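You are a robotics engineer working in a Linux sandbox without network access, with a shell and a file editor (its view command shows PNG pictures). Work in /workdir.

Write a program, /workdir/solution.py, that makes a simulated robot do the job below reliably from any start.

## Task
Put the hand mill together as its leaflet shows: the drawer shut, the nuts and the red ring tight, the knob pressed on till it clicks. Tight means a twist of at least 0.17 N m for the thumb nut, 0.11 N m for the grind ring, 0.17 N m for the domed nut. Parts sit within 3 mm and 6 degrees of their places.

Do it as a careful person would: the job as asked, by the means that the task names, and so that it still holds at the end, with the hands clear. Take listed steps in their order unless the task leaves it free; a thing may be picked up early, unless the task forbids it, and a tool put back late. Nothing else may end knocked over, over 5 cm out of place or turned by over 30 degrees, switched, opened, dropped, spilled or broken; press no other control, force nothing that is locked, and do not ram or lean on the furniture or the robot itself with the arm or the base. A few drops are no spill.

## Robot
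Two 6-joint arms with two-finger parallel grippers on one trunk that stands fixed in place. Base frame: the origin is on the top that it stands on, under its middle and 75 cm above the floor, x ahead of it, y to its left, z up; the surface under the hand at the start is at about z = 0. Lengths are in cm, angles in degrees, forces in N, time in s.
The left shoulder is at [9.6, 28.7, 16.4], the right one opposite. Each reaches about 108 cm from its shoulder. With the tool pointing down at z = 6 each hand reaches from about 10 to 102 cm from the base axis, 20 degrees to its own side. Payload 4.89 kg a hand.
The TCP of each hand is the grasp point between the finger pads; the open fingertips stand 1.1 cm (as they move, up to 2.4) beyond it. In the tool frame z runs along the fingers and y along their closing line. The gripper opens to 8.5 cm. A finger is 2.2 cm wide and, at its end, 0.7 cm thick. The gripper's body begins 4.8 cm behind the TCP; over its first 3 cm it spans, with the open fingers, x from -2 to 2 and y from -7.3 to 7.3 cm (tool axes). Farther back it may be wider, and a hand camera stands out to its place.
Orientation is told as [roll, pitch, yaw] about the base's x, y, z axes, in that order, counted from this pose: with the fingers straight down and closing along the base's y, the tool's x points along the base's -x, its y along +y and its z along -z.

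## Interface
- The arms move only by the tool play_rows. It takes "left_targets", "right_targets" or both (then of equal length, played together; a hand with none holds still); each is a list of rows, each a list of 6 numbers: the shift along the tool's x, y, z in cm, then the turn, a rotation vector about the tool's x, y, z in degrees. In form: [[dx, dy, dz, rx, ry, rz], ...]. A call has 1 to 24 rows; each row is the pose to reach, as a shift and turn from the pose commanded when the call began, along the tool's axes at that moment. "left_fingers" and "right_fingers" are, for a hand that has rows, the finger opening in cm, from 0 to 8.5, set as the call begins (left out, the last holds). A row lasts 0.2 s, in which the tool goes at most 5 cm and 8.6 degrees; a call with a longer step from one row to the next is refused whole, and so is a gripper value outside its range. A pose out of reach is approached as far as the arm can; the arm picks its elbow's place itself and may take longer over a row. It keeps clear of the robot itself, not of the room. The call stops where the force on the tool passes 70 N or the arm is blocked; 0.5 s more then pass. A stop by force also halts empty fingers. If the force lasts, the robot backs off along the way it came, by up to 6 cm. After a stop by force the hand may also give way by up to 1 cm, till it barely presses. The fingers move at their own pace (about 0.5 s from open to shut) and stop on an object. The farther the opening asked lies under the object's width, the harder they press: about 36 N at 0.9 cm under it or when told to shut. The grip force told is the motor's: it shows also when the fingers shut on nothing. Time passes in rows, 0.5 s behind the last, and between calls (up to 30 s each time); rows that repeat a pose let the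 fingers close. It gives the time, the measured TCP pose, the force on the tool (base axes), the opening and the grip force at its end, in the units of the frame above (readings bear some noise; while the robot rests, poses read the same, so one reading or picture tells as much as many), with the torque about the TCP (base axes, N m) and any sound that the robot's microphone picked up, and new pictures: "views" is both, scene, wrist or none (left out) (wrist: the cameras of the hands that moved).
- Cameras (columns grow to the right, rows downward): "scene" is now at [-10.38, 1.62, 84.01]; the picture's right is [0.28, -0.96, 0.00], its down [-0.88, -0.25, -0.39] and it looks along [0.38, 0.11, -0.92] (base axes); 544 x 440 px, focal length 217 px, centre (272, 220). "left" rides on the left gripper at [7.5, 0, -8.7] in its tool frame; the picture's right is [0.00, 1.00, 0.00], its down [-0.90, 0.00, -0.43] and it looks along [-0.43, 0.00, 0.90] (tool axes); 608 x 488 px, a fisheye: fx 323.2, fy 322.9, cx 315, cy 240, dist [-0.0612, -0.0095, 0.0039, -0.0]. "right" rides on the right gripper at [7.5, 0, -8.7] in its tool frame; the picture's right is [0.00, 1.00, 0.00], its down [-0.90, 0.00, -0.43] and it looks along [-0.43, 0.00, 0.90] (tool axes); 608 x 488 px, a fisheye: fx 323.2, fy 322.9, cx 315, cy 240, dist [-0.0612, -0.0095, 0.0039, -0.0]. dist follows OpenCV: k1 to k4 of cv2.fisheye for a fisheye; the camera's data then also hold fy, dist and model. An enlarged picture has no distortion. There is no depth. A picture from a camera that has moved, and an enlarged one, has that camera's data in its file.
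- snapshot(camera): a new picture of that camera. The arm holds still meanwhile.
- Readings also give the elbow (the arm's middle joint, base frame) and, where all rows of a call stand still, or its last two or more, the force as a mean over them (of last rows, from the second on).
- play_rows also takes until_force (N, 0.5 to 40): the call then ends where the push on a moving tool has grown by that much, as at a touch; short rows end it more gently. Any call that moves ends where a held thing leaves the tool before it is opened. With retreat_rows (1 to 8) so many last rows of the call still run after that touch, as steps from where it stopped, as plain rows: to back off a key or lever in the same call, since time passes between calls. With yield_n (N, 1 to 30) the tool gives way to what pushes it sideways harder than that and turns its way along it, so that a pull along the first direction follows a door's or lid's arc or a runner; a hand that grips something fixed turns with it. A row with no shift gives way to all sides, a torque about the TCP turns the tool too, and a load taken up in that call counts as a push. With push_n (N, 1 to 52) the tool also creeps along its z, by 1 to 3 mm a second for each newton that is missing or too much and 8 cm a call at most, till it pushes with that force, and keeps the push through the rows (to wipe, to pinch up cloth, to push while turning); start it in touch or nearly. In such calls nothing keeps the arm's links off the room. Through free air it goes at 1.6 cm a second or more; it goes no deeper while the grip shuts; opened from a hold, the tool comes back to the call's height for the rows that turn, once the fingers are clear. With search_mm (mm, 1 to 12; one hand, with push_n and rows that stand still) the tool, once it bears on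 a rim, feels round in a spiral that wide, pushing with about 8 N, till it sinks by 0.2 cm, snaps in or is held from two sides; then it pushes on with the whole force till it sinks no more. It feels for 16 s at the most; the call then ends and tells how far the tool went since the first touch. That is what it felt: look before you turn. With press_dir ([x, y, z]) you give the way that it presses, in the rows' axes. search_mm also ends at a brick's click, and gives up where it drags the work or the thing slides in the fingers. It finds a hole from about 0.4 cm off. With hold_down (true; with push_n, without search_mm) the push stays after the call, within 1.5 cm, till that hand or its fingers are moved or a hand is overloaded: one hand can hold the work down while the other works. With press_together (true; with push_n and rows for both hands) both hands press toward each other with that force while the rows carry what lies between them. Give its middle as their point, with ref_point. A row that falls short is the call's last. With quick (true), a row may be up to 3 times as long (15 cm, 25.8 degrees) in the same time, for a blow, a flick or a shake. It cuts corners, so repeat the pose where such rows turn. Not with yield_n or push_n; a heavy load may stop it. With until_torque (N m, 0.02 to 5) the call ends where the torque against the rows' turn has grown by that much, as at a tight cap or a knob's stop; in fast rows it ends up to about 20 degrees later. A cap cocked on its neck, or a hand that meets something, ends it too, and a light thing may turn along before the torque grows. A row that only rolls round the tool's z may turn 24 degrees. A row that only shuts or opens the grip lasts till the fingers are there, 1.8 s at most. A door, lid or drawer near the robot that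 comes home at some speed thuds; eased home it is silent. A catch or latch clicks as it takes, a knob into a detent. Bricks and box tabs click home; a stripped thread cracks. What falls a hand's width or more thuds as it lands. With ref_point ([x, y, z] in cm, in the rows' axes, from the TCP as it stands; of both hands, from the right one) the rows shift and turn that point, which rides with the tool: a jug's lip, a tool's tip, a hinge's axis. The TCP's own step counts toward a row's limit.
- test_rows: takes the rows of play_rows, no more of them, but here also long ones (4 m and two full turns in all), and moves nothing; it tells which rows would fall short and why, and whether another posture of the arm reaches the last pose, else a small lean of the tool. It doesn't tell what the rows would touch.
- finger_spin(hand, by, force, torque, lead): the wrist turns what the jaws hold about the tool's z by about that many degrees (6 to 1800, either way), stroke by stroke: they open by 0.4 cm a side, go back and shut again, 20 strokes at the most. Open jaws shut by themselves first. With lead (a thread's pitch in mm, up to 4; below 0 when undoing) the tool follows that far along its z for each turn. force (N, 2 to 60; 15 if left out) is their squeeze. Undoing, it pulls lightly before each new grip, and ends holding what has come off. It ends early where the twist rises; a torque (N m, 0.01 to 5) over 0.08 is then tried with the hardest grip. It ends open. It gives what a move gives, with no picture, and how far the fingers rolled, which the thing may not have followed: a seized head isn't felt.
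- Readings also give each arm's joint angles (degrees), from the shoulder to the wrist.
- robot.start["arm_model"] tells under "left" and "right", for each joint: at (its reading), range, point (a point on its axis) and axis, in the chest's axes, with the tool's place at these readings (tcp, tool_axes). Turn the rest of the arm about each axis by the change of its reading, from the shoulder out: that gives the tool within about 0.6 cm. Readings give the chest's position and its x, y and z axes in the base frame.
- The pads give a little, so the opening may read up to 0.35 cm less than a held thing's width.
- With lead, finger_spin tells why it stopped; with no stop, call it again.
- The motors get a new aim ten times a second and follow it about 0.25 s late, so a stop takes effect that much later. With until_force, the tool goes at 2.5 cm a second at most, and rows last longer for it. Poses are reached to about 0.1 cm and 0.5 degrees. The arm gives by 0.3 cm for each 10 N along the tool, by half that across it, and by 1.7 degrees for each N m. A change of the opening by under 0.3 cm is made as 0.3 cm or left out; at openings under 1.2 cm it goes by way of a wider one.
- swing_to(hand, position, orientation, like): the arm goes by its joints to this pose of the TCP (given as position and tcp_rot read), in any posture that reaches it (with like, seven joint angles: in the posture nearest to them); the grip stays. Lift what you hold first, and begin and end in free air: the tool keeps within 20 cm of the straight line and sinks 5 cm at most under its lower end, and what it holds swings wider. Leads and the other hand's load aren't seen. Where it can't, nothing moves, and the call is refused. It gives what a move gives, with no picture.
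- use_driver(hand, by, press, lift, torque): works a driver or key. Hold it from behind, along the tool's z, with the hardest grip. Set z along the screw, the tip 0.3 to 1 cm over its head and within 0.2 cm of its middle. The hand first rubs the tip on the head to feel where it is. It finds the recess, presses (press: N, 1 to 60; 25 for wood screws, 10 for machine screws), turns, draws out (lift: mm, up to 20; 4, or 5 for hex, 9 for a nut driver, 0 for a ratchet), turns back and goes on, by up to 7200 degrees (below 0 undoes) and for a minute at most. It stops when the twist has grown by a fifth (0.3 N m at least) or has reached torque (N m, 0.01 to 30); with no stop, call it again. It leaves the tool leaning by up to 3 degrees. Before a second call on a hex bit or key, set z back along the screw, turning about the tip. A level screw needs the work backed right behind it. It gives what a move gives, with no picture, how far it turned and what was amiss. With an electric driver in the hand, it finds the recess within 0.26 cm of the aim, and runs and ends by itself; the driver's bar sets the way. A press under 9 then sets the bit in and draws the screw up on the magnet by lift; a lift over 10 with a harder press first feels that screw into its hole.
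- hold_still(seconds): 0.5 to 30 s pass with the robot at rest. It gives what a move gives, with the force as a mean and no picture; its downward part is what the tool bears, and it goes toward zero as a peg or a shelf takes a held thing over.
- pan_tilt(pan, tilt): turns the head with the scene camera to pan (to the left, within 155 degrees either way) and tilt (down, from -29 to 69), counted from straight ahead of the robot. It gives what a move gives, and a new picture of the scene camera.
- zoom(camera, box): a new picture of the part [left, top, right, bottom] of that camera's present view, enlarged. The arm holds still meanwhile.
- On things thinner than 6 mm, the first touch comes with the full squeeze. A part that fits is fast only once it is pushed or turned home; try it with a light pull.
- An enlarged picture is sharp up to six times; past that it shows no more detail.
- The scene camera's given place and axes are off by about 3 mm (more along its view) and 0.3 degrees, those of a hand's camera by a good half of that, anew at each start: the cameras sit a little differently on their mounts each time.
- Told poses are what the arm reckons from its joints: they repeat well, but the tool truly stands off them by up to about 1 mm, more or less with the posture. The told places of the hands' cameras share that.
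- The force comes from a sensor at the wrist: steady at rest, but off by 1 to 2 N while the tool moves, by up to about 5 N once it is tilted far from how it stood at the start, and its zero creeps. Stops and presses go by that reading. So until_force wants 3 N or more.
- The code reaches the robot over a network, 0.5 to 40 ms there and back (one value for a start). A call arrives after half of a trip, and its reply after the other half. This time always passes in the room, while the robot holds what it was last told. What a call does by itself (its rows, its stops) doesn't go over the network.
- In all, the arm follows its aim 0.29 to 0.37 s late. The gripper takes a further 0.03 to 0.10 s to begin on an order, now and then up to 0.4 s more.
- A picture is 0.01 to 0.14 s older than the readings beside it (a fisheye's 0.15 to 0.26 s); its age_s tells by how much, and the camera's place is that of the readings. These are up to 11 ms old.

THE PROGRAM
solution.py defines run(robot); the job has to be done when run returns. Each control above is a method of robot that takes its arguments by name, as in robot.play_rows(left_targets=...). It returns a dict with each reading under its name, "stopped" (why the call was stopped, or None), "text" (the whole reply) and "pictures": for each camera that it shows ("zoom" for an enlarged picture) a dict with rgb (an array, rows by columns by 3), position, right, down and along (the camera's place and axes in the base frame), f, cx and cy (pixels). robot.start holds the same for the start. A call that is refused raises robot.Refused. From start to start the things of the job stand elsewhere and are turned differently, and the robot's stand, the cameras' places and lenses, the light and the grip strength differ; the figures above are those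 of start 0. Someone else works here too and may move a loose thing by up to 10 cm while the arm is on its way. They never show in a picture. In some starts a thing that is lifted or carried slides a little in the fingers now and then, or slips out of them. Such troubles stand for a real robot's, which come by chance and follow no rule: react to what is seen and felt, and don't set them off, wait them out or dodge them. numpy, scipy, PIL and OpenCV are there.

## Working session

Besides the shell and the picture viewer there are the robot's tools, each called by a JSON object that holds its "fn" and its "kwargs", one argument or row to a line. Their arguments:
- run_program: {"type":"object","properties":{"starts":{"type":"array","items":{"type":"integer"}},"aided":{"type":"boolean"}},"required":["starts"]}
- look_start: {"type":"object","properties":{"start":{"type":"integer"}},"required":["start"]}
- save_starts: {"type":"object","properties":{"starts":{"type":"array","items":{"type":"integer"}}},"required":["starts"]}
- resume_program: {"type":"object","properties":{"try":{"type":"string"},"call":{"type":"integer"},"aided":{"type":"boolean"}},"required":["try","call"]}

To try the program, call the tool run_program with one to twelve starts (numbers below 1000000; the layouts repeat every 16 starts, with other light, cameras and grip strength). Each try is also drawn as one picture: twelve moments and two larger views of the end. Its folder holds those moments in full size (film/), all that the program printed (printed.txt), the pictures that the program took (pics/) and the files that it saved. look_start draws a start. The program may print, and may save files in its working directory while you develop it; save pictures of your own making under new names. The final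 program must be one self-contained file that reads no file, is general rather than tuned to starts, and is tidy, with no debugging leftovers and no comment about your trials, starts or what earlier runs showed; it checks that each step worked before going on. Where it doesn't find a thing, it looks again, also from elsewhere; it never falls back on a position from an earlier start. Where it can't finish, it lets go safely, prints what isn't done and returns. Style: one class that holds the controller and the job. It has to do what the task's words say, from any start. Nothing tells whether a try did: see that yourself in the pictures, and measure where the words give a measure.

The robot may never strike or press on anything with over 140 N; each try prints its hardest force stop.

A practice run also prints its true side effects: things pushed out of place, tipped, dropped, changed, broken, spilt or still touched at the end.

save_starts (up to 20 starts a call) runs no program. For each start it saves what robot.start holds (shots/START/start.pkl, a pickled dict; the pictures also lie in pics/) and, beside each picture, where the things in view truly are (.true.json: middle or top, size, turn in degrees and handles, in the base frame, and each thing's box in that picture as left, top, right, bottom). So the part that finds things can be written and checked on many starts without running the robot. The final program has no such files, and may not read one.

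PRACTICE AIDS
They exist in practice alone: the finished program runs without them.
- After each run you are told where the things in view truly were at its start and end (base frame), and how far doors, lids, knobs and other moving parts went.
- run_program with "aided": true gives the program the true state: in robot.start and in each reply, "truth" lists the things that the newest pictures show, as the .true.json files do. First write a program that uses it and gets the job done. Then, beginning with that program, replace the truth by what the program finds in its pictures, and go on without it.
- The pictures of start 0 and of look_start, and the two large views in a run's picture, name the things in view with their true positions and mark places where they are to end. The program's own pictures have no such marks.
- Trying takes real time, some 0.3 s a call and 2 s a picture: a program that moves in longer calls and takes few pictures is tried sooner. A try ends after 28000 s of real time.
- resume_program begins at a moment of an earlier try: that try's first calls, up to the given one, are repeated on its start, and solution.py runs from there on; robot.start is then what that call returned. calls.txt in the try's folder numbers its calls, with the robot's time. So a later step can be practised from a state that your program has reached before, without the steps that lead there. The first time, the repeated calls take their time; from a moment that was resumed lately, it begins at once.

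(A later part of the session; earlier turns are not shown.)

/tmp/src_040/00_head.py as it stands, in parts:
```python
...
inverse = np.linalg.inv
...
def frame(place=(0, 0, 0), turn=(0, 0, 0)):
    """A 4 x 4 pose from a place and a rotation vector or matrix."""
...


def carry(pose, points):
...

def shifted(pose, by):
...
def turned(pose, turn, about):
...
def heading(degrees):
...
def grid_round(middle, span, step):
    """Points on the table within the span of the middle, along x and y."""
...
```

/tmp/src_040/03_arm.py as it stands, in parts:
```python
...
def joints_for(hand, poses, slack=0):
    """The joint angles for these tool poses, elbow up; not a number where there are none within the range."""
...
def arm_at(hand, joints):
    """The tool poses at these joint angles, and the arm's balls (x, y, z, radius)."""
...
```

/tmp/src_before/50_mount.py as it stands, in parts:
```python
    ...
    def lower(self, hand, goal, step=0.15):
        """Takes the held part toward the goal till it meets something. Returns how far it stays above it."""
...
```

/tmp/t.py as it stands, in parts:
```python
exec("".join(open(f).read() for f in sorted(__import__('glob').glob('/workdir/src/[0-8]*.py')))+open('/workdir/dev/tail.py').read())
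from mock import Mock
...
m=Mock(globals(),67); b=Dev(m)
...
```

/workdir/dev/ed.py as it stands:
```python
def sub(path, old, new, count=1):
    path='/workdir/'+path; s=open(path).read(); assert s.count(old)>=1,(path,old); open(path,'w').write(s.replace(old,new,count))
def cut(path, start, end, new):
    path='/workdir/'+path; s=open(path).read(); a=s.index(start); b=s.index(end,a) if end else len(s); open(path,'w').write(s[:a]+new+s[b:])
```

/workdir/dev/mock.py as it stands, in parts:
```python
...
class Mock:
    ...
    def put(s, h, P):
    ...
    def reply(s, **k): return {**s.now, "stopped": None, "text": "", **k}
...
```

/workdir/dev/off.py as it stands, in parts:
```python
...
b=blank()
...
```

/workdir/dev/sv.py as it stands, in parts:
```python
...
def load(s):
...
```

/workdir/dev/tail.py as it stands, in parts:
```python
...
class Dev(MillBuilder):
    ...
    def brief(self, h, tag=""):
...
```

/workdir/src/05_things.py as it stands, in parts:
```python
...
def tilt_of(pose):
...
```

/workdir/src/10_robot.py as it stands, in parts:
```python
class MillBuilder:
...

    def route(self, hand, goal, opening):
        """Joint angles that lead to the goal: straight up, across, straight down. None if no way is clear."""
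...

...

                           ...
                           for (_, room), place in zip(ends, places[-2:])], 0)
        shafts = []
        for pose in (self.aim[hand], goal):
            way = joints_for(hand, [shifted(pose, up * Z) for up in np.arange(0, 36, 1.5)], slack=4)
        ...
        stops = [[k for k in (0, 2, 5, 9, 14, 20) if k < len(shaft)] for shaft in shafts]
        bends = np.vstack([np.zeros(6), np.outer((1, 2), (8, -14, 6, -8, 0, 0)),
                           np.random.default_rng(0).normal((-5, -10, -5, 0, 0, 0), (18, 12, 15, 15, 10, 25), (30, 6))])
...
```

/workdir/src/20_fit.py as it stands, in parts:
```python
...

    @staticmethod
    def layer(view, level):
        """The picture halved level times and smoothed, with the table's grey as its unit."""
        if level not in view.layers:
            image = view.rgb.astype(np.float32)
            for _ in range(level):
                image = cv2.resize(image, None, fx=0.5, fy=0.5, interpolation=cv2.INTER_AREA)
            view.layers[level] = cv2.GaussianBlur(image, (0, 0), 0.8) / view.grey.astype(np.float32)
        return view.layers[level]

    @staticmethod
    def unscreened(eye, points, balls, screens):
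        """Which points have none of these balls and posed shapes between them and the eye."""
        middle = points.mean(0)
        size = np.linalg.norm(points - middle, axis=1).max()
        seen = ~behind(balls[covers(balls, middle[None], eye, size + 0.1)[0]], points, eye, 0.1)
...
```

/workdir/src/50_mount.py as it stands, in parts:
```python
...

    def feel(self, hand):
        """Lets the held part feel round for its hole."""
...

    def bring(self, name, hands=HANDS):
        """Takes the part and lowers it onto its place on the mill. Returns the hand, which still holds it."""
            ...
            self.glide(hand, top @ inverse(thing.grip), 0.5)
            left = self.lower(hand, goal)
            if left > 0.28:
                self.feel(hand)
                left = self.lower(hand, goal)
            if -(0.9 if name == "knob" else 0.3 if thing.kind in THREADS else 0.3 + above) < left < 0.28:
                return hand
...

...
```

```bash
cd /workdir && cat > /tmp/p3.py <<'EOF'
import sys; sys.path.insert(0,'/workdir/dev')
from ed import *
cut('src/10_robot.py','''        shafts = []
''','''        bends = np''','''        shafts = [self.shaft(hand, pose, room_on) for pose in (self.aim[hand], goal)]
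        stops = [{min(k, len(shaft) - 1) for k in (0, 2, 5, 9, 14, 20) if shaft} for shaft in shafts]
''')
sub('src/10_robot.py','''    def route(self''','''    @staticmethod
    def shaft(hand, pose, room_on):
        """Joint angles, each with its room, that lead straight up from the pose, or aside where something hangs over it."""
        def step_to(steps, least):
            way = joints_for(hand, [shifted(pose, step) for step in steps], slack=4)
            room = room_on(way)
            return room.max() > least and (steps[room.argmax()], way[room.argmax()], room.max())
        stops, found = [], step_to([0 * Z], -8)
        while found and len(stops) < 21:
            pose, stops = shifted(pose, found[0]), [*stops, found[1:]]
            found = (step_to([1.5 * Z], min(stops[0][1], 0.15) - 0.12)
                     or step_to(1.2 * heading(np.arange(0, 360, 45)), stops[-1][1] + 0.1))
        return stops

    def route(self''')
cut('src/50_mount.py','''    def feel(self''','''    def bring''','''    def settle(self, hand, goal):
        """Lowers the held part to the goal. Where it bears on a rim, it is stirred under a light push, then made
        to feel round for its hole. Returns how far it stays above the goal."""
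        left = self.lower(hand, goal)
        for stir, search in ((0.12 * heading(np.arange(0, 720, 60)), {}), ([0 * Z], {"search_mm": 3})):
            if left > 0.28:
                start = self.aim[hand]
                self.play(hand, [*(shifted(start, by) for by in stir), start], push_n=8, **search,
                          press_dir=[float(v) for v in -start[2, :3]])
                self.brief(hand, "felt")
                drift = (self.aim[hand] - start)[:3, 3] * [1, 1, 0]
                goal, self.way_out[hand] = shifted(goal, drift), self.way_out[hand] + drift
                left = self.lower(hand, goal)
        return left

''')
sub('src/50_mount.py','''            left = self.lower(hand, goal)
            if left > 0.28:
                self.feel(hand)
                left = self.lower(hand, goal)
            if -(''','''            left = self.settle(hand, goal)
            if -(''')
EOF
python /tmp/p3.py; cat >> /tmp/t.py <<'EOF'
b.aim[h]=shifted(p.take,4*Z); m.put(h,b.aim[h]); b.now=m.reply()
t0=time.time(); w=b.route(h,shifted(b.things['case'].pose@frame((0,-12,9))@inverse(d.grip),0*Z),.4); print(time.time()-t0, None if w is None else arm_at(h,w)[0][:,:3,3].round(1).tolist()[:14])
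EOF
python /tmp/t.py | tail -1
cat > dev/hold.py <<'EOF'
"""in-hand fit on saved views"""
exec(open('/workdir/dev/off.py').read())
def old(thing,view,start):
    give = (0.2, 0.02, 0.05, 0.1, 0.3 if thing.form.size < 2 else 2, 0 if thing.kind in BANDS else 0.5)
    if thing.kind in ("case", "drawer"): give = (0.2, 0.1, 0.1, 3, 3, 2)
    return b.fit(thing.form,start,[view],give,(0.3, 0.2, 0.1, 0.06, 0.05),axes=view.tool[:3,:3],about=thing.pinch)
def new(thing,view,start):
    size=thing.form.size; axes=view.tool[:3,:3]
    give = (0.2, 0.02, ZG, 0.1, 0.3 if size < 2 else 3, 0 if thing.kind in BANDS else 0.5)
    if thing.kind in ("case", "drawer"): give = (0.2, 0.1, 0.1, 3, 3, 2)
    fits=[b.fit(thing.form,start,[view],give,(0.3, 0.2, 0.1, 0.06, 0.05),axes=axes,about=thing.pinch)]
    poses=[turned(start,t*axes[:,1],carry(start,thing.pinch)) for t in (range(-14,15,2) if size>2 else (0,))]
    shifts=grid_round((0,0),(.4,.4),.08)[:,[0,2,1]]@axes.T
    rough,=b.likeliest(thing.form,poses,[view],[],.03,shifts)
    p,s=b.fit(thing.form,rough,[view],give,(0.1, 0.06, 0.05),axes=axes,about=thing.pinch)
    return (p,s) if s>fits[0][1]+.1 else fits[0]
ZG=float(os.environ.get('ZG',.05)); R={}
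for i,f in enumerate(sorted(glob.glob('/workdir/runs/04*/dbg/*in_hand*.pkl'))):
    if i%2!=int(sys.argv[1]): continue
    d=pickle.load(open(f,'rb')); v=d['views'][0]; th=new_thing(d['name'],d['before']); k=th.kind
    T=[t for t in d['truth'] or [] if KIND.get(t['name'])==k]
    if not T: continue
    c=carry(d['before'],th.form.middle); t=min(T,key=lambda t:np.linalg.norm(t['centre']-c))
    if np.linalg.norm(t['centre']-c)>1: continue
    th.pinch=carry(inverse(d['before'])@v.tool,(0,0,1.9)); row=[]
    for fn in (old,new):
        p,s=fn(th,v,d['before']); row.append((t['centre']-carry(p,th.form.middle),tilt_of(p),s))
    R.setdefault(k,[]).append([np.r_[np.linalg.norm(r[0][:2]),abs(r[0][2])] for r in row])
    if np.abs(row[0][0]-row[1][0]).max()>.08 or abs(row[0][1]-row[1][1])>1.5 or t['tilt']%180>3: print(f[19:25],f[30:33],k,'true tilt',t['tilt'],*[f"{e} t{a:.1f} s{s:.2f} |" for e,a,s in row])
print({k:np.sqrt(np.mean(np.square(r),0)).round(2).tolist() for k,r in R.items()})
EOF
ZG=.1 dev/two.sh dev/hold.py
```

```text
1.6973214149475098 [[22.4, 22.4, 9.2], [23.3, 21.6, 9.2], [24.1, 20.7, 9.2], [24.1, 20.7, 10.7], [25.0, 19.9, 10.7], [25.0, 19.9, 12.2], [25.8, 19.0, 12.2], [25.8, 19.0, 13.7], [26.7, 18.2, 13.7], [26.7, 18.2, 15.2], [26.7, 18.2, 16.7], [26.7, 18.2, 18.2], [26.7, 18.2, 19.7], [26.7, 18.2, 21.2]]
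tart65 078 drawer true tilt 0 [0.1  0.04 0.04] t0.3 s0.00 | [ 0.02 -0.11  0.2 ] t6.0 s0.58 |
tart65 096 spindle true tilt 0 [ 0.07 -0.06 -0.07] t0.1 s0.00 | [-0.1   0.11 -0.47] t4.2 s0.48 |
tart65 104 cone true tilt 0 [ 0.09 -0.01 -0.05] t0.2 s0.00 | [ 0.01 -0.13 -0.6 ] t0.2 s0.19 |
tart65 114 burr true tilt 0 [-0.13  0.04 -0.01] t0.1 s0.00 | [ 0.23 -0.16  0.16] t13.9 s0.45 |
tart65 124 hopper true tilt 0 [-0.19  0.01  0.01] t0.0 s0.00 | [-0.23  0.02 -0.08] t14.0 s0.65 |
tart65 134 bridge true tilt 0 [-0.06  0.   -0.02] t0.3 s0.00 | [ 0.11 -0.06  0.38] t5.0 s0.56 |
tart65 144 nut true tilt 4 [0.07 0.02 0.05] t5.4 s0.00 | [-0.24 -0.24 -0.35] t5.4 s0.14 |
tart65 157 nut true tilt 1 [-0.05  0.03  0.04] t0.2 s0.00 | [-0.31  0.26 -0.35] t0.2 s0.16 |
tart65 167 nut true tilt 0 [ 0.09 -0.05  0.04] t0.2 s0.00 | [-0.13 -0.32 -0.35] t0.2 s0.17 |
tart65 177 ring true tilt 0 [ 0.02 -0.02 -0.04] t0.3 s0.00 | [-0.3   0.26 -0.44] t0.3 s0.13 |
tart65 187 spring true tilt 0 [0.14 0.05 0.01] t0.2 s0.00 | [-0.13 -0.27 -0.38] t0.2 s0.29 |
tart65 197 collar true tilt 0 [ 0.08  0.   -0.02] t0.0 s0.00 | [-0.14 -0.25 -0.41] t0.0 s0.16 |
tart65 221 dome true tilt 2 [-0.12 -0.    0.07] t0.4 s0.00 | [-0.41  0.26 -0.33] t0.4 s0.17 |
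tart65 231 knob true tilt 0 [0.09 0.02 0.  ] t0.2 s0.00 | [-0.2  -0.31 -0.41] t0.2 s0.16 |
tart66 103 drawer true tilt 1 [-0.12  0.07  0.01] t0.1 s0.00 | [-0.27  0.05  0.16] t6.0 s0.60 |
tart66 125 spindle true tilt 0 [-0.15  0.08 -0.06] t0.3 s0.00 | [-0.03 -0.09 -0.43] t4.2 s0.61 |
tart66 135 cone true tilt 0 [0.01 0.   0.02] t0.2 s0.00 | [-0.59 -0.06 -0.11] t0.2 s0.13 |
tart66 161 hopper true tilt 0 [ 0.05 -0.02  0.14] t0.3 s0.00 | [-0.07  0.14  0.14] t13.9 s0.57 |
tart66 177 bridge true tilt 0 [ 0.07 -0.06  0.11] t0.1 s0.00 | [ 0.07 -0.05  0.38] t3.9 s0.57 |
tart66 188 nut true tilt 2 [-0.18  0.1  -0.02] t4.1 s0.00 | [ 0.2  -0.22 -0.4 ] t4.1 s0.19 |
tart66 198 nut true tilt 0 [-0.07  0.06 -0.01] t0.3 s0.00 | [-0.25 -0.27 -0.41] t0.3 s0.14 |
tart66 214 ring true tilt 0 [ 0.01 -0.06  0.01] t0.0 s0.00 | [ 0.02  0.46 -0.27] t0.0 s0.11 |
tart66 230 ring true tilt 1 [0.14 0.02 0.07] t0.2 s0.00 | [-0.32  0.03 -0.22] t0.2 s0.11 |
tart66 240 spring true tilt 0 [-0.14  0.05 -0.01] t0.3 s0.00 | [-0.36 -0.3  -0.42] t0.3 s0.29 |
tart66 250 collar true tilt 0 [ 0.06 -0.12  0.03] t0.3 s0.00 | [-0.1   0.2  -0.36] t0.3 s0.13 |
tart66 276 crank true tilt 8 [ 0.01 -0.04  0.31] t0.3 s0.00 | [-0.04 -0.12  0.76] t9.4 s0.38 |
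tart66 294 crank true tilt 0 [ 0.07 -0.08  0.01] t0.3 s0.00 | [ 0.04 -0.12  0.45] t8.2 s0.49 |
tart66 312 crank true tilt 0 [-0.11  0.02 -0.07] t0.1 s0.00 | [-0.12  0.02  0.28] t7.6 s0.76 |
tart66 322 dome true tilt 2 [-0.12 -0.    0.01] t0.1 s0.00 | [-0.34 -0.34 -0.39] t0.1 s0.11 |
tart66 332 knob true tilt 0 [-0.06  0.01 -0.07] t0.4 s0.00 | [ 0.22 -0.3  -0.47] t0.4 s0.12 |
tart67 082 drawer true tilt 0 [-0.25 -0.09  0.01] t0.2 s0.00 | [-0.31 -0.14  0.16] t5.5 s0.60 |
tart67 158 spindle true tilt 0 [-0.18 -0.03 -0.09] t0.4 s0.00 | [-0.35 -0.18 -0.41] t3.9 s0.55 |
tart67 168 cone true tilt 0 [-0.01 -0.02  0.07] t0.1 s0.00 | [ 0.27  0.46 -0.08] t0.1 s0.14 |
tart67 190 hopper true tilt 0 [ 0.07 -0.03  0.02] t0.2 s0.00 | [-0.09  0.01  0.04] t14.1 s0.60 |
tart67 200 bridge true tilt 0 [-0.26 -0.11  0.01] t0.4 s0.00 | [-0.13 -0.    0.43] t4.6 s0.43 |
tart67 210 nut true tilt 0 [-0.07 -0.12  0.13] t4.2 s0.00 | [-0.07  0.28 -0.25] t4.2 s0.13 |
tart67 220 nut true tilt 1 [-0.25 -0.13  0.08] t5.0 s0.00 | [-0.48 -0.4  -0.27] t5.0 s0.20 |
tart67 233 nut true tilt 1 [ 0.04 -0.1   0.  ] t0.3 s0.00 | [-0.26  0.08 -0.39] t0.3 s0.19 |
tart67 243 ring true tilt 0 [-0.09  0.04  0.02] t0.3 s0.00 | [-0.39 -0.23 -0.38] t0.3 s0.16 |
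tart67 253 spring true tilt 0 [-0.15 -0.1  -0.04] t0.3 s0.00 | [ 0.05 -0.47 -0.44] t0.3 s0.27 |
tart67 263 collar true tilt 180 [ 0.06 -0.07  0.09] t0.1 s0.00 | [-0.3   0.17 -0.31] t0.1 s0.23 |
tart67 277 crank true tilt 0 [ 0.08 -0.05  0.06] t0.3 s0.00 | [ 0.21 -0.03  0.36] t5.3 s0.50 |
tart67 287 dome true tilt 1 [ 0.02 -0.04  0.01] t0.3 s0.00 | [-0.36 -0.12 -0.4 ] t0.3 s0.30 |
tart67 297 knob true tilt 1 [-0.2  -0.08  0.03] t0.3 s0.00 | [-0.41 -0.42 -0.36] t0.3 s0.16 |
tart68 100 spindle true tilt 0 [-0.03 -0.14 -0.08] t0.2 s0.00 | [-0.17 -0.21 -0.4 ] t4.2 s0.50 |
tart68 128 hopper true tilt 0 [-0.17  0.02  0.01] t0.2 s0.00 | [-0.22  0.03 -0.09] t13.7 s0.67 |
tart68 148 nut true tilt 0 [0.03 0.01 0.03] t0.2 s0.00 | [-0.29 -0.1  -0.36] t0.2 s0.14 |
tart68 164 nut true tilt 2 [-0.01 -0.13  0.03] t7.5 s0.00 | [-0.3  -0.19 -0.37] t7.5 s0.17 |
tart68 177 nut true tilt 1 [ 0.07 -0.08 -0.04] t0.1 s0.00 | [ 0.27 -0.38 -0.43] t0.1 s0.18 |
tart68 187 ring true tilt 0 [0.04 0.05 0.02] t0.1 s0.00 | [-0.36  0.26 -0.39] t0.1 s0.11 |
tart68 197 spring true tilt 1 [ 0.03 -0.17 -0.02] t0.1 s0.00 | [-0.25 -0.47 -0.42] t0.1 s0.38 |
tart68 207 collar true tilt 0 [ 0.02  0.04 -0.01] t0.1 s0.00 | [-0.33  0.23 -0.4 ] t0.1 s0.26 |
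tart68 271 crank true tilt 4 [ 0.01  0.01 -0.26] t0.3 s0.00 | [ 0.2   0.33 -0.06] t5.5 s0.39 |
tart68 281 dome true tilt 0 [-0.04  0.06 -0.05] t0.1 s0.00 | [-0.42  0.28 -0.46] t0.1 s0.28 |
tart68 292 knob true tilt 0 [-0.05  0.09 -0.03] t0.3 s0.00 | [ 0.28  0.39 -0.43] t0.3 s0.12 |
tart69 080 case true tilt 1 [-0.07 -0.11 -0.11] t0.0 s0.00 | [-0.01 -0.22  0.32] t0.6 s0.79 |
tart69 096 drawer true tilt 0 [ 0.1  -0.03  0.11] t0.4 s0.00 | [-0.27  0.16  0.91] t12.5 s0.23 |
tart69 114 spindle true tilt 0 [-0.12 -0.1   0.03] t0.1 s0.00 | [ 0.04 -0.31 -0.37] t4.0 s0.48 |
tart69 124 cone true tilt 0 [0.08 0.01 0.09] t0.2 s0.00 | [-0.39  0.37 -0.04] t0.2 s0.13 |
tart69 144 hopper true tilt 0 [ 0.1  -0.01  0.02] t0.1 s0.00 | [-0.11 -0.09  0.08] t14.1 s0.76 |
tart69 154 bridge true tilt 0 [0.04 0.03 0.09] t0.1 s0.00 | [0.11 0.11 0.5 ] t4.8 s0.61 |
tart69 165 nut true tilt 0 [-0.05 -0.04 -0.08] t0.3 s0.00 | [ 0.17 -0.36 -0.46] t0.3 s0.14 |
tart69 175 nut true tilt 1 [-0.07 -0.13 -0.07] t0.4 s0.00 | [-0.23 -0.46 -0.46] t0.4 s0.21 |
tart69 185 ring true tilt 0 [-0.06 -0.1  -0.05] t0.0 s0.00 | [ 0.02 -0.51 -0.46] t0.0 s0.13 |
tart69 195 spring true tilt 0 [-0.06 -0.11  0.02] t0.3 s0.00 | [ 0.22 -0.37 -0.38] t0.3 s0.33 |
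tart69 205 collar true tilt 0 [-0.14 -0.08 -0.02] t0.2 s0.00 | [-0.36 -0.34 -0.42] t0.2 s0.10 |
tart69 219 crank true tilt 1 [ 0.07 -0.03  0.02] t0.2 s0.00 | [ 0.03  0.06 -0.05] t8.0 s0.24 |
tart69 232 crank true tilt 0 [0.12 0.01 0.1 ] t0.2 s0.00 | [0.2  0.01 0.31] t6.1 s0.60 |
tart69 242 dome true tilt 1 [ 0.03 -0.03 -0.03] t0.4 s0.00 | [-0.17 -0.36 -0.43] t0.4 s0.13 |
tart70 079 drawer true tilt 1 [ 0.06 -0.04 -0.05] t0.4 s0.00 | [ 0.15 -0.01  0.54] t6.2 s0.36 |
tart70 097 spindle true tilt 0 [ 0.15 -0.01 -0.05] t0.4 s0.00 | [-0.07  0.   -0.36] t3.6 s0.47 |
tart70 107 cone true tilt 5 [ 0.11 -0.04 -0.13] t0.1 s0.00 | [-0.44 -0.15 -0.28] t0.1 s0.10 |
tart70 127 hopper true tilt 0 [-0.09  0.07 -0.04] t0.2 s0.00 | [-0.23  0.23  0.02] t14.3 s0.77 |
tart70 147 nut true tilt 0 [-0.1   0.06  0.02] t0.4 s0.00 | [-0.17  0.4  -0.38] t0.4 s0.18 |
tart70 157 nut true tilt 2 [-0.07 -0.04 -0.19] t0.2 s0.00 | [-0.48 -0.02 -0.59] t0.2 s0.24 |
tart70 173 ring true tilt 1 [ 0.2  -0.   -0.03] t0.4 s0.00 | [-0.14 -0.07 -0.4 ] t0.4 s0.18 |
tart70 183 spring true tilt 0 [ 0.22 -0.11 -0.  ] t0.1 s0.00 | [ 0.38 -0.48 -0.4 ] t0.1 s0.27 |
tart70 193 collar true tilt 0 [0.15 0.   0.05] t0.3 s0.00 | [ 0.28 -0.29 -0.33] t0.3 s0.20 |
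tart70 207 crank true tilt 0 [-0.1   0.02 -0.11] t0.3 s0.00 | [-0.04 -0.02  0.28] t7.8 s0.86 |
tart70 217 dome true tilt 1 [-0.15  0.08 -0.03] t0.4 s0.00 | [-0.41  0.27 -0.4 ] t0.4 s0.25 |
tart70 227 knob true tilt 0 [-0.11 -0.04 -0.01] t0.3 s0.00 | [-0.44 -0.3  -0.43] t0.3 s0.14 |
tart73 099 drawer true tilt 1 [-0.01  0.02  0.01] t0.2 s0.00 | [0.1  0.01 0.66] t5.8 s0.25 |
tart73 117 spindle true tilt 0 [-0.09 -0.04 -0.03] t0.2 s0.00 | [-0.25 -0.14 -0.33] t3.8 s0.59 |
tart73 127 cone true tilt 0 [ 0.09 -0.01 -0.03] t0.3 s0.00 | [-0.06 -0.02 -0.58] t0.3 s0.32 |
tart73 147 hopper true tilt 0 [-0.06  0.05 -0.02] t0.3 s0.00 | [-0.15  0.19 -0.06] t13.9 s0.68 |
tart73 158 bridge true tilt 0 [ 0.05  0.16 -0.07] t0.1 s0.00 | [0.07 0.19 0.34] t4.2 s0.55 |
tart73 168 nut true tilt 1 [ 0.06  0.07 -0.03] t0.4 s0.00 | [-0.22 -0.17 -0.43] t0.4 s0.14 |
tart73 178 nut true tilt 0 [-0.03  0.02  0.03] t0.1 s0.00 | [-0.2  -0.5   0.02] t0.1 s0.15 |
tart73 188 ring true tilt 0 [ 0.01 -0.11  0.05] t0.1 s0.00 | [-0.21  0.16 -0.34] t0.1 s0.11 |
tart73 198 spring true tilt 1 [ 0.07  0.09 -0.02] t0.1 s0.00 | [-0.27 -0.1  -0.42] t0.1 s0.30 |
tart73 208 collar true tilt 0 [ 0.05  0.08 -0.04] t0.1 s0.00 | [-0.25 -0.05 -0.42] t0.1 s0.17 |
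tart73 222 crank true tilt 1 [-0.06 -0.08 -0.05] t0.3 s0.00 | [-0.09 -0.12  0.54] t9.8 s0.42 |
tart73 232 dome true tilt 1 [0.09 0.06 0.02] t0.4 s0.00 | [-0.28 -0.02 -0.38] t0.4 s0.17 |
tart73 246 knob true tilt 0 [ 0.14 -0.06 -0.02] t0.2 s0.00 | [-0.24 -0.07 -0.41] t0.2 s0.11 |
tart74 077 drawer true tilt 0 [-0.02 -0.    0.11] t0.3 s0.00 | [0.18 0.04 0.67] t8.6 s0.13 |
tart74 095 spindle true tilt 0 [-0.09  0.01 -0.  ] t0.4 s0.00 | [-0.3  -0.07 -0.09] t4.4 s0.26 |
tart74 103 cone true tilt 38 [-0.09  0.06  0.06] t38.3 s0.00 | [-0.09  0.06  0.06] t38.3 s0.00 |
tart74 116 cone true tilt 0 [ 0.06 -0.06  0.03] t0.3 s0.00 | [-0.07  0.52 -0.1 ] t0.3 s0.25 |
tart74 136 hopper true tilt 1 [ 0.03 -0.02 -0.01] t0.2 s0.00 | [-0.17  0.04  0.02] t14.7 s0.70 |
tart74 162 nut true tilt 0 [-0.12 -0.03  0.01] t0.2 s0.00 | [-0.38 -0.28 -0.39] t0.2 s0.17 |
tart74 172 nut true tilt 2 [-0.08  0.08  0.04] t0.2 s0.00 | [-0.18 -0.25 -0.35] t0.2 s0.13 |
tart74 182 ring true tilt 0 [ 0.13 -0.01 -0.04] t0.2 s0.00 | [-0.14  0.29 -0.43] t0.2 s0.13 |
tart74 192 spring true tilt 0 [-0.05  0.05  0.03] t0.2 s0.00 | [-0.36 -0.23 -0.37] t0.2 s0.30 |
tart74 202 collar true tilt 0 [0.1  0.05 0.01] t0.3 s0.00 | [-0.16  0.33 -0.39] t0.3 s0.14 |
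tart74 240 crank true tilt 0 [-0.06  0.   -0.01] t0.2 s0.00 | [0.02 0.12 0.28] t6.3 s0.57 |
tart74 250 dome true tilt 1 [ 0.02  0.03 -0.01] t0.0 s0.00 | [-0.23  0.31 -0.4 ] t0.0 s0.34 |
tart74 261 knob true tilt 1 [ 0.08  0.02 -0.05] t0.2 s0.00 | [ 0.36  0.33 -0.46] t0.2 s0.15 |
tart76 085 drawer true tilt 1 [-0.01 -0.01  0.06] t0.1 s0.00 | [ 0.18 -0.04  0.65] t8.2 s0.28 |
tart76 103 spindle true tilt 0 [-0.1   0.   -0.02] t0.3 s0.00 | [-0.2  -0.2  -0.33] t4.2 s0.50 |
tart76 113 cone true tilt 0 [0.09 0.03 0.  ] t0.1 s0.00 | [-0.52 -0.01 -0.13] t0.1 s0.14 |
tart76 149 bridge true tilt 0 [ 0.08 -0.04 -0.02] t0.2 s0.00 | [0.08 0.   0.22] t3.7 s0.69 |
tart76 159 nut true tilt 0 [-0.15 -0.01  0.01] t0.3 s0.00 | [-0.31 -0.32 -0.38] t0.3 s0.14 |
tart76 169 nut true tilt 0 [-0.08 -0.03  0.05] t0.3 s0.00 | [ 0.18 -0.26 -0.34] t0.3 s0.18 |
tart76 189 spring true tilt 0 [-0.06  0.03 -0.09] t0.2 s0.00 | [-0.26 -0.32 -0.5 ] t0.2 s0.26 |
tart76 199 collar true tilt 0 [0.09 0.02 0.07] t0.2 s0.00 | [-0.12  0.26 -0.32] t0.2 s0.17 |
tart76 213 crank true tilt 4 [ 0.09 -0.06 -0.19] t0.0 s0.00 | [ 0.08 -0.05  0.21] t7.7 s0.76 |
tart76 226 dome true tilt 1 [ 0.14 -0.04  0.  ] t0.2 s0.00 | [ 0.27  0.3  -0.39] t0.2 s0.16 |
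tart77 102 drawer true tilt 0 [0.04 0.04 0.13] t0.3 s0.00 | [ 0.14 -0.02  0.47] t5.8 s0.82 |
tart77 166 drawer true tilt 1 [ 0.01 -0.01  0.05] t0.1 s0.00 | [ 0.   -0.16  0.22] t6.5 s0.55 |
tart77 184 spindle true tilt 0 [-0.01 -0.09 -0.03] t0.3 s0.00 | [-0.23  0.05 -0.43] t4.2 s0.51 |
tart77 194 cone true tilt 1 [ 0.02  0.09 -0.1 ] t0.2 s0.00 | [ 0.04  0.7  -0.22] t0.2 s0.11 |
tart77 204 burr true tilt 0 [ 0.07  0.08 -0.08] t0.2 s0.00 | [0.07 0.24 0.05] t12.1 s0.73 |
tart77 214 hopper true tilt 0 [-0.03 -0.02 -0.01] t0.2 s0.00 | [0.28 0.15 0.21] t9.9 s0.99 |
tart77 234 nut true tilt 0 [-0.   -0.05  0.05] t0.1 s0.00 | [-0.3  -0.32 -0.35] t0.1 s0.14 |
tart77 246 nut true tilt 1 [ 0.04  0.08 -0.  ] t0.1 s0.00 | [-0.34 -0.11 -0.41] t0.1 s0.16 |
tart77 261 nut true tilt 180 [-0.02  0.22  0.09] t179.9 s0.00 | [-0.1   0.76  0.22] t179.9 s0.18 |
tart77 275 nut true tilt 2 [-0.07 -0.16  0.04] t0.1 s0.00 | [-0.28 -0.43 -0.36] t0.1 s0.13 |
tart77 285 ring true tilt 0 [ 0.01  0.07 -0.02] t0.1 s0.00 | [-0.32  0.29 -0.43] t0.1 s0.15 |
tart77 295 spring true tilt 1 [-0.03 -0.04  0.03] t0.2 s0.00 | [-0.2  -0.38 -0.37] t0.2 s0.26 |
tart77 305 collar true tilt 0 [-0.02  0.03  0.02] t0.3 s0.00 | [-0.26  0.2  -0.36] t0.3 s0.22 |
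tart77 319 crank true tilt 0 [ 0.06  0.   -0.07] t0.2 s0.00 | [ 0.11 -0.03 -0.  ] t2.7 s0.64 |
tart77 329 dome true tilt 1 [ 0.04  0.1  -0.02] t0.1 s0.00 | [ 0.26  0.39 -0.41] t0.1 s0.11 |
tart78 075 drawer true tilt 0 [-0.08 -0.15  0.02] t0.2 s0.00 | [ 0.14 -0.01  0.57] t8.1 s0.11 |
tart78 093 spindle true tilt 0 [ 0.02 -0.07 -0.05] t0.2 s0.00 | [-0.19 -0.18 -0.36] t4.1 s0.40 |
tart78 101 cone true tilt 0 [-0.05 -0.11  0.05] t0.2 s0.00 | [-0.58 -0.33 -0.08] t0.2 s0.15 |
tart78 121 hopper true tilt 0 [-0.04 -0.01 -0.03] t0.3 s0.00 | [-0.15  0.   -0.05] t13.6 s0.62 |
tart78 131 bridge true tilt 0 [-0.06 -0.03  0.11] t0.2 s0.00 | [0.03 0.15 0.53] t6.1 s0.54 |
tart78 141 nut true tilt 0 [-0.03  0.15  0.06] t0.5 s0.00 | [-0.18  0.48 -0.32] t0.5 s0.11 |
tart78 151 nut true tilt 90 [-0.09  0.11  0.03] t90.1 s0.00 | [-0.21  0.37 -0.43] t90.1 s0.41 |
tart78 164 nut true tilt 0 [-0.04 -0.06  0.04] t0.2 s0.00 | [-0.26 -0.32 -0.35] t0.2 s0.15 |
tart78 184 spring true tilt 0 [-0.03 -0.12 -0.01] t0.3 s0.00 | [ 0.19 -0.47 -0.41] t0.3 s0.27 |
tart78 194 collar true tilt 0 [ 0.02 -0.02  0.09] t0.1 s0.00 | [ 0.17 -0.27 -0.28] t0.1 s0.18 |
{'drawer': [[0.11, 0.07], [0.19, 0.47]], 'spindle': [[0.13, 0.05], [0.26, 0.37]], 'cone': [[0.09, 0.07], [0.47, 0.27]], 'burr': [[0.11, 0.1], [0.15, 0.11]], 'hopper': [[0.1, 0.04], [0.21, 0.09]], 'bridge': [[0.12, 0.07], [0.12, 0.32]], 'nut': [[0.13, 0.06], [0.43, 0.38]], 'ring': [[0.11, 0.04], [0.36, 0.35]], 'spring': [[0.14, 0.03], [0.45, 0.41]], 'collar': [[0.1, 0.05], [0.34, 0.37]], 'crank': [[0.08, 0.13], [0.15, 0.32]], 'dome': [[0.11, 0.03], [0.43, 0.4]], 'knob': [[0.13, 0.03], [0.41, 0.37]], 'case': [[0.11, 0.13], [0.17, 0.25]]}
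tart65 082 drawer true tilt 1 [-0.01  0.01 -0.  ] t0.4 s0.00 | [-0.13  0.02  0.12] t4.9 s0.69 |
tart65 100 spindle true tilt 0 [ 0.11 -0.04 -0.1 ] t0.3 s0.00 | [-0.12 -0.   -0.4 ] t3.8 s0.63 |
tart65 110 cone true tilt 0 [ 0.14 -0.06  0.01] t0.1 s0.00 | [-0.01 -0.07 -0.54] t0.1 s0.20 |
tart65 130 hopper true tilt 0 [-0.09  0.03 -0.05] t0.2 s0.00 | [-0.2   0.21  0.01] t13.7 s0.69 |
tart65 151 nut true tilt 1 [-0.11  0.06  0.05] t0.2 s0.00 | [-0.35  0.3  -0.33] t0.2 s0.19 |
tart65 161 nut true tilt 0 [ 0.08 -0.05  0.  ] t0.1 s0.00 | [-0.24 -0.28 -0.38] t0.1 s0.16 |
tart65 181 spring true tilt 0 [ 0.12 -0.05  0.01] t0.1 s0.00 | [-0.28 -0.11 -0.39] t0.1 s0.27 |
tart65 191 collar true tilt 0 [ 0.09 -0.05  0.03] t0.3 s0.00 | [-0.08  0.18 -0.35] t0.3 s0.17 |
tart65 205 crank true tilt 0 [ 0.04 -0.04 -0.09] t0.0 s0.00 | [0.11 0.14 0.14] t5.3 s0.39 |
tart65 215 dome true tilt 1 [-0.12  0.05  0.01] t0.2 s0.00 | [-0.43  0.29 -0.39] t0.2 s0.23 |
tart65 225 knob true tilt 0 [ 0.1  -0.02  0.03] t0.3 s0.00 | [-0.3  -0.05 -0.37] t0.3 s0.11 |
tart66 099 drawer true tilt 0 [-0.08 -0.   -0.  ] t0.2 s0.00 | [-0.21 -0.03  0.14] t6.0 s0.63 |
tart66 121 spindle true tilt 0 [-0.06  0.18  0.  ] t0.0 s0.00 | [-0.02 -0.07 -0.39] t3.9 s0.54 |
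tart66 129 cone true tilt 0 [0.02 0.05 0.05] t0.0 s0.00 | [-0.4   0.41 -0.1 ] t0.0 s0.16 |
tart66 155 hopper true tilt 0 [-0.07 -0.02  0.05] t0.0 s0.00 | [-0.19  0.01  0.01] t14.1 s0.56 |
tart66 181 nut true tilt 1 [-0.15  0.07  0.1 ] t8.4 s0.00 | [-0.55  0.28 -0.24] t8.4 s0.11 |
tart66 194 nut true tilt 3 [-0.02 -0.01  0.08] t0.3 s0.00 | [ 0.22 -0.33 -0.32] t0.3 s0.16 |
tart66 204 nut true tilt 0 [-0.06 -0.01  0.05] t0.1 s0.00 | [ 0.14 -0.28 -0.34] t0.1 s0.13 |
tart66 224 ring true tilt 0 [ 0.13 -0.02  0.06] t0.2 s0.00 | [-0.3   0.24 -0.22] t0.2 s0.12 |
tart66 234 spring true tilt 0 [-0.06 -0.04 -0.01] t0.1 s0.00 | [-0.34 -0.32 -0.42] t0.1 s0.26 |
tart66 258 crank true tilt 0 [ 0.02 -0.02  0.08] t0.3 s0.00 | [-0.18 -0.24  0.37] t7.8 s0.44 |
tart66 270 crank true tilt 7 [ 0.1  -0.06  0.16] t0.0 s0.00 | [-0.02 -0.23  0.55] t9.5 s0.37 |
tart66 306 crank true tilt 0 [-0.07  0.04 -0.02] t0.1 s0.00 | [-0.09  0.02  0.36] t9.0 s0.81 |
tart66 316 dome true tilt 2 [-0.12 -0.01 -0.01] t0.1 s0.00 | [-0.36 -0.34 -0.41] t0.1 s0.12 |
tart66 326 knob true tilt 0 [-0.12  0.05 -0.02] t0.2 s0.00 | [ 0.01 -0.35 -0.42] t0.2 s0.21 |
tart67 136 drawer true tilt 0 [ 0.14 -0.02  0.11] t0.2 s0.00 | [-0.05 -0.13  0.73] t8.1 s0.20 |
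tart67 154 spindle true tilt 0 [-0.21 -0.05 -0.02] t0.1 s0.00 | [-0.4  -0.1  -0.41] t5.4 s0.47 |
tart67 162 cone true tilt 1 [-0.02 -0.06  0.08] t0.1 s0.00 | [-0.19  0.45 -0.07] t0.1 s0.11 |
tart67 172 burr true tilt 0 [ 0.07 -0.04 -0.01] t0.2 s0.00 | [-0.03  0.01  0.21] t13.9 s0.89 |
tart67 196 hopper true tilt 1 [ 0.03 -0.12  0.04] t0.3 s0.00 | [-0.18 -0.11  0.1 ] t14.1 s0.63 |
tart67 206 bridge true tilt 0 [-0.19 -0.02 -0.09] t0.1 s0.00 | [-0.17 -0.03  0.3 ] t5.3 s0.76 |
tart67 216 nut true tilt 5 [ 0.01 -0.03  0.04] t0.2 s0.00 | [-0.35  0.19 -0.37] t0.2 s0.24 |
tart67 227 nut true tilt 1 [ 0.04 -0.09  0.07] t0.3 s0.00 | [-0.16  0.24 -0.33] t0.3 s0.12 |
tart67 237 ring true tilt 0 [-0.2  -0.09  0.  ] t0.3 s0.00 | [-0.5  -0.32 -0.4 ] t0.3 s0.17 |
tart67 247 spring true tilt 1 [-0.03 -0.13 -0.01] t0.3 s0.00 | [ 0.22 -0.41 -0.41] t0.3 s0.25 |
tart67 257 collar true tilt 180 [ 0.   -0.07  0.06] t0.1 s0.00 | [-0.27  0.06 -0.32] t0.1 s0.21 |
tart67 271 crank true tilt 0 [ 0.04 -0.03  0.05] t0.2 s0.00 | [-0.1  -0.18  0.26] t5.8 s0.32 |
tart67 281 dome true tilt 1 [ 0.03 -0.18  0.06] t0.2 s0.00 | [-0.27 -0.08 -0.34] t0.2 s0.18 |
tart67 291 knob true tilt 0 [-0.19 -0.08 -0.02] t0.1 s0.00 | [-0.45 -0.4  -0.41] t0.1 s0.28 |
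tart68 075 cone true tilt 0 [ 0.01 -0.19 -0.07] t0.1 s0.00 | [-0.   -0.59 -0.48] t0.1 s0.14 |
tart68 086 drawer true tilt 0 [-0.12  0.06  0.03] t0.1 s0.00 | [-0.09  0.04  0.66] t7.1 s0.75 |
tart68 104 spindle true tilt 0 [ 0.02 -0.03  0.01] t0.2 s0.00 | [-0.14 -0.21 -0.31] t3.6 s0.44 |
tart68 114 cone true tilt 0 [ 0.01  0.07 -0.06] t0.1 s0.00 | [-0.54 -0.12 -0.2 ] t0.1 s0.21 |
tart68 134 hopper true tilt 0 [ 0.12 -0.12 -0.03] t0.3 s0.00 | [-0.08  0.07 -0.06] t14.0 s0.78 |
tart68 154 nut true tilt 0 [ 0.08 -0.02 -0.02] t0.2 s0.00 | [-0.15 -0.28 -0.41] t0.2 s0.18 |
tart68 171 nut true tilt 1 [ 0.04 -0.13 -0.02] t0.2 s0.00 | [ 0.27 -0.43 -0.41] t0.2 s0.17 |
tart68 191 spring true tilt 0 [-0.08 -0.11  0.02] t0.4 s0.00 | [-0.43 -0.29 -0.38] t0.4 s0.32 |
tart68 201 collar true tilt 0 [-0.04  0.02  0.  ] t0.2 s0.00 | [-0.09  0.32 -0.37] t0.2 s0.20 |
tart68 275 dome true tilt 0 [-0.07  0.13 -0.01] t0.1 s0.00 | [-0.3   0.43 -0.41] t0.1 s0.17 |
tart68 285 knob true tilt 74 [ 0.14  0.11 -0.  ] t76.2 s0.00 | [ 0.02  0.07 -0.54] t76.2 s0.51 |
tart68 298 knob true tilt 1 [-0.06  0.05 -0.01] t0.4 s0.00 | [ 0.05  0.45 -0.39] t0.4 s0.15 |
tart69 092 drawer true tilt 0 [-0.03  0.04  0.09] t0.3 s0.00 | [ 0.02 -0.15  0.67] t8.7 s0.17 |
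tart69 110 spindle true tilt 0 [-0.15 -0.11  0.01] t0.4 s0.00 | [-0.16 -0.31 -0.23] t4.3 s0.46 |
tart69 118 cone true tilt 0 [ 0.04 -0.    0.08] t0.1 s0.00 | [-0.46 -0.34 -0.05] t0.1 s0.17 |
tart69 138 hopper true tilt 0 [ 0.06 -0.01  0.11] t0.1 s0.00 | [-0.14  0.02  0.12] t13.6 s0.67 |
tart69 158 nut true tilt 1 [-0.16 -0.12  0.14] t6.9 s0.00 | [-0.43 -0.09 -0.29] t6.9 s0.11 |
tart69 171 nut true tilt 0 [-0.06 -0.05  0.02] t0.3 s0.00 | [ 0.08 -0.37 -0.37] t0.3 s0.13 |
tart69 181 nut true tilt 0 [-0.11 -0.04  0.02] t0.1 s0.00 | [ 0.03 -0.37 -0.37] t0.1 s0.17 |
tart69 191 ring true tilt 1 [-0.1  -0.02  0.03] t0.3 s0.00 | [ 0.03 -0.37 -0.36] t0.3 s0.15 |
tart69 201 spring true tilt 0 [ 0.01 -0.14 -0.08] t0.1 s0.00 | [ 0.25 -0.47 -0.48] t0.1 s0.26 |
tart69 211 collar true tilt 0 [-0.1   0.01 -0.01] t0.2 s0.00 | [ 0.05 -0.27 -0.4 ] t0.2 s0.18 |
tart69 226 crank true tilt 0 [0.04 0.04 0.01] t0.2 s0.00 | [-0.03  0.06  0.16] t3.6 s0.70 |
tart69 236 dome true tilt 1 [-0.08 -0.05 -0.01] t0.1 s0.00 | [-0.16 -0.44 -0.4 ] t0.1 s0.12 |
tart70 075 drawer true tilt 0 [-0.04  0.01 -0.07] t0.4 s0.00 | [0.21 0.01 0.61] t5.8 s0.70 |
tart70 093 spindle true tilt 0 [ 0.07  0.   -0.01] t0.4 s0.00 | [-0.12  0.1  -0.18] t3.8 s0.42 |
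tart70 101 cone true tilt 5 [ 0.08 -0.07 -0.11] t0.1 s0.00 | [ 0.08 -0.07 -0.11] t0.1 s0.00 |
tart70 111 burr true tilt 0 [-0.29 -0.02  0.03] t0.1 s0.00 | [ 0.11 -0.05  0.3 ] t14.0 s0.29 |
tart70 121 hopper true tilt 0 [-0.2   0.02  0.03] t0.3 s0.00 | [-0.26  0.04 -0.03] t14.3 s0.77 |
tart70 141 nut true tilt 0 [-0.03  0.08  0.02] t0.2 s0.00 | [ 0.08  0.43 -0.38] t0.2 s0.13 |
tart70 167 ring true tilt 0 [ 0.17 -0.03 -0.1 ] t0.2 s0.00 | [-0.19  0.13 -0.52] t0.2 s0.12 |
tart70 177 spring true tilt 0 [ 0.22  0.01 -0.01] t0.1 s0.00 | [ 0.49 -0.25 -0.41] t0.1 s0.22 |
tart70 187 collar true tilt 0 [ 0.09 -0.03  0.02] t0.1 s0.00 | [-0.2  -0.18 -0.37] t0.1 s0.20 |
tart70 201 crank true tilt 0 [-0.04  0.09 -0.02] t0.2 s0.00 | [-0.06 -0.04  0.49] t9.7 s0.41 |
tart70 211 dome true tilt 1 [-0.07  0.11  0.01] t0.2 s0.00 | [-0.26  0.4  -0.38] t0.2 s0.12 |
tart70 221 knob true tilt 0 [-0.21  0.09  0.04] t0.1 s0.00 | [-0.65  0.06 -0.37] t0.1 s0.12 |
tart73 078 crank true tilt 0 [ 0.01  0.02 -0.01] t0.1 s0.00 | [-0.06  0.06  0.07] t7.2 s0.65 |
tart73 113 spindle true tilt 0 [-0.16 -0.05  0.02] t0.2 s0.00 | [-0.38 -0.02 -0.14] t3.9 s0.45 |
tart73 121 cone true tilt 0 [ 0.15  0.03 -0.06] t0.1 s0.00 | [ 0.03  0.09 -0.6 ] t0.1 s0.14 |
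tart73 141 hopper true tilt 0 [-0.1  -0.02  0.  ] t0.1 s0.00 | [-0.19 -0.02 -0.09] t14.5 s0.67 |
tart73 174 nut true tilt 0 [0.01 0.04 0.05] t0.3 s0.00 | [ 0.02 -0.29 -0.34] t0.3 s0.24 |
tart73 184 nut true tilt 1 [ 0.03  0.05 -0.07] t0.2 s0.00 | [-0.55 -0.14 -0.05] t0.2 s0.11 |
tart73 194 ring true tilt 0 [-0.05 -0.    0.07] t0.2 s0.00 | [-0.15  0.31 -0.32] t0.2 s0.11 |
tart73 204 spring true tilt 1 [0.06 0.08 0.01] t0.3 s0.00 | [-0.22 -0.21 -0.39] t0.3 s0.29 |
tart73 214 collar true tilt 0 [ 0.04  0.12 -0.03] t0.2 s0.00 | [-0.17 -0.09 -0.41] t0.2 s0.21 |
tart73 228 crank true tilt 1 [-0.01  0.04 -0.07] t0.4 s0.00 | [ 0.09 -0.07  0.08] t8.0 s0.55 |
tart73 238 dome true tilt 1 [0.05 0.01 0.05] t0.2 s0.00 | [-0.17 -0.38 -0.37] t0.2 s0.13 |
tart73 252 knob true tilt 1 [-0.07 -0.09 -0.01] t0.4 s0.00 | [-0.33 -0.35 -0.4 ] t0.4 s0.29 |
tart74 081 drawer true tilt 1 [0.   0.06 0.01] t0.1 s0.00 | [ 0.03 -0.05  0.47] t6.2 s0.26 |
tart74 099 spindle true tilt 0 [-0.07  0.1  -0.02] t0.3 s0.00 | [-0.25 -0.07 -0.34] t3.9 s0.50 |
tart74 110 cone true tilt 0 [ 0.03  0.06 -0.02] t0.0 s0.00 | [-0.14  0.57 -0.17] t0.0 s0.13 |
tart74 130 hopper true tilt 0 [-0.01  0.08  0.04] t0.1 s0.00 | [-0.12  0.13  0.03] t13.8 s0.72 |
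tart74 156 nut true tilt 0 [-0.09  0.02  0.11] t0.1 s0.00 | [-0.42 -0.1  -0.28] t0.1 s0.12 |
tart74 166 nut true tilt 1 [-0.09  0.09  0.02] t0.2 s0.00 | [-0.1  -0.27 -0.37] t0.2 s0.18 |
tart74 176 ring true tilt 0 [ 0.01 -0.03  0.03] t0.2 s0.00 | [-0.34  0.19 -0.37] t0.2 s0.10 |
tart74 186 spring true tilt 0 [-0.13  0.01  0.01] t0.3 s0.00 | [-0.47 -0.21 -0.39] t0.3 s0.29 |
tart74 196 collar true tilt 0 [0.04 0.03 0.  ] t0.0 s0.00 | [-0.04  0.41 -0.39] t0.0 s0.13 |
tart74 234 crank true tilt 0 [-0.07  0.08 -0.06] t0.2 s0.00 | [-0.15  0.08  0.17] t4.6 s0.54 |
tart74 244 dome true tilt 1 [0.12 0.   0.02] t0.1 s0.00 | [-0.1   0.25 -0.37] t0.1 s0.22 |
tart74 254 knob true tilt 75 [0.11 0.09 0.12] t76.1 s0.00 | [-0.07 -0.14 -0.26] t76.1 s0.24 |
tart74 267 knob true tilt 0 [ 0.01 -0.07  0.  ] t0.2 s0.00 | [ 0.13  0.3  -0.4 ] t0.2 s0.20 |
tart76 081 drawer true tilt 0 [0.14 0.02 0.05] t0.1 s0.00 | [-0.56 -0.25  0.83] t14.7 s0.28 |
tart76 099 spindle true tilt 0 [-0.24 -0.07 -0.04] t0.3 s0.00 | [-0.36 -0.16 -0.44] t4.9 s0.44 |
tart76 107 cone true tilt 0 [-0.01  0.02  0.05] t0.1 s0.00 | [-0.55  0.25 -0.09] t0.1 s0.15 |
tart76 127 hopper true tilt 0 [-0.14  0.01 -0.01] t0.1 s0.00 | [-0.5   0.03  0.19] t9.8 s0.72 |
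tart76 153 nut true tilt 0 [-0.16 -0.09  0.02] t0.1 s0.00 | [-0.33 -0.43 -0.37] t0.1 s0.13 |
tart76 163 nut true tilt 1 [-0.07  0.04 -0.03] t0.2 s0.00 | [ 0.17 -0.24 -0.42] t0.2 s0.14 |
tart76 183 spring true tilt 0 [-0.13 -0.01 -0.03] t0.1 s0.00 | [-0.34 -0.36 -0.44] t0.1 s0.30 |
tart76 193 collar true tilt 0 [0.1  0.05 0.02] t0.0 s0.00 | [-0.22 -0.03 -0.36] t0.0 s0.19 |
tart76 207 crank true tilt 0 [0.16 0.02 0.02] t0.3 s0.00 | [0.16 0.01 0.13] t4.7 s0.80 |
tart76 217 dome true tilt 40 [ 0.15 -0.07  0.12] t40.2 s0.00 | [ 0.15 -0.07  0.12] t40.2 s0.00 |
tart76 232 dome true tilt 1 [ 0.11 -0.04 -0.02] t0.3 s0.00 | [ 0.23  0.31 -0.42] t0.3 s0.14 |
tart77 162 drawer true tilt 0 [ 0.01 -0.1   0.05] t0.1 s0.00 | [-0.09 -0.18  0.2 ] t5.5 s0.47 |
tart77 180 spindle true tilt 0 [-0.1   0.03 -0.01] t0.3 s0.00 | [-0.18  0.23 -0.17] t3.8 s0.52 |
tart77 188 cone true tilt 0 [ 0.02  0.19 -0.02] t0.2 s0.00 | [-0.05  0.7  -0.18] t0.2 s0.12 |
tart77 208 hopper true tilt 0 [-0.04 -0.1  -0.02] t0.3 s0.00 | [-0.11 -0.21  0.03] t13.5 s0.62 |
tart77 228 nut true tilt 0 [-0.08 -0.03  0.04] t0.2 s0.00 | [-0.32  0.2  -0.34] t0.2 s0.13 |
tart77 238 nut true tilt 0 [-0.06 -0.09  0.03] t0.1 s0.00 | [-0.39 -0.18 -0.36] t0.1 s0.16 |
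tart77 254 nut true tilt 180 [-0.11 -0.01 -0.  ] t179.9 s0.00 | [-0.51 -0.02 -0.39] t179.9 s0.19 |
tart77 268 nut true tilt 90 [ 0.07  0.03 -0.01] t91.0 s0.00 | [-0.07  0.31 -0.49] t91.0 s0.39 |
tart77 281 nut true tilt 1 [-0.04 -0.02  0.07] t0.1 s0.00 | [-0.31 -0.27 -0.33] t0.1 s0.15 |
tart77 301 spring true tilt 0 [ 0.08 -0.01  0.08] t0.2 s0.00 | [-0.23 -0.29 -0.33] t0.2 s0.32 |
tart77 311 collar true tilt 0 [-0.    0.09  0.04] t0.1 s0.00 | [-0.28 -0.15 -0.34] t0.1 s0.17 |
tart77 325 crank true tilt 0 [-0.   -0.02 -0.06] t0.2 s0.00 | [-0.07 -0.08  0.35] t8.5 s0.96 |
tart77 335 dome true tilt 1 [ 0.04  0.01 -0.05] t0.2 s0.00 | [ 0.16  0.34 -0.44] t0.2 s0.12 |
tart77 345 knob true tilt 0 [ 0.04  0.02 -0.03] t0.2 s0.00 | [-0.35 -0.17 -0.44] t0.2 s0.28 |
tart78 079 drawer true tilt 1 [-0.08 -0.03 -0.02] t0.1 s0.00 | [-0.05 -0.12  0.52] t6.5 s0.14 |
tart78 097 spindle true tilt 0 [-0.02 -0.   -0.09] t0.1 s0.00 | [-0.18 -0.21 -0.5 ] t4.0 s0.45 |
tart78 107 cone true tilt 0 [ 0.01 -0.05 -0.01] t0.4 s0.00 | [ 0.08 -0.61 -0.17] t0.4 s0.26 |
tart78 127 hopper true tilt 1 [-0.1  -0.03 -0.04] t0.1 s0.00 | [-0.25  0.04 -0.05] t14.0 s0.71 |
tart78 147 nut true tilt 0 [-0.1   0.01 -0.05] t0.2 s0.00 | [-0.47 -0.02 -0.45] t0.2 s0.24 |
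tart78 158 nut true tilt 1 [-0.1  -0.05  0.05] t0.2 s0.00 | [-0.31 -0.28 -0.34] t0.2 s0.20 |
tart78 178 spring true tilt 0 [ 0.   -0.08  0.02] t0.3 s0.00 | [-0.02 -0.48 -0.39] t0.3 s0.30 |
tart78 188 collar true tilt 0 [ 0.01 -0.07 -0.01] t0.2 s0.00 | [ 0.02 -0.43 -0.41] t0.2 s0.13 |
{'drawer': [[0.09, 0.06], [0.23, 0.53]], 'spindle': [[0.15, 0.04], [0.29, 0.34]], 'cone': [[0.11, 0.06], [0.49, 0.28]], 'burr': [[0.11, 0.06], [0.07, 0.12]], 'hopper': [[0.12, 0.05], [0.25, 0.08]], 'bridge': [[0.11, 0.06], [0.11, 0.1]], 'nut': [[0.11, 0.05], [0.41, 0.35]], 'ring': [[0.13, 0.05], [0.31, 0.28]], 'spring': [[0.13, 0.04], [0.46, 0.4]], 'collar': [[0.09, 0.03], [0.29, 0.36]], 'crank': [[0.09, 0.07], [0.15, 0.27]], 'dome': [[0.12, 0.05], [0.41, 0.38]], 'knob': [[0.14, 0.04], [0.4, 0.39]]}
```

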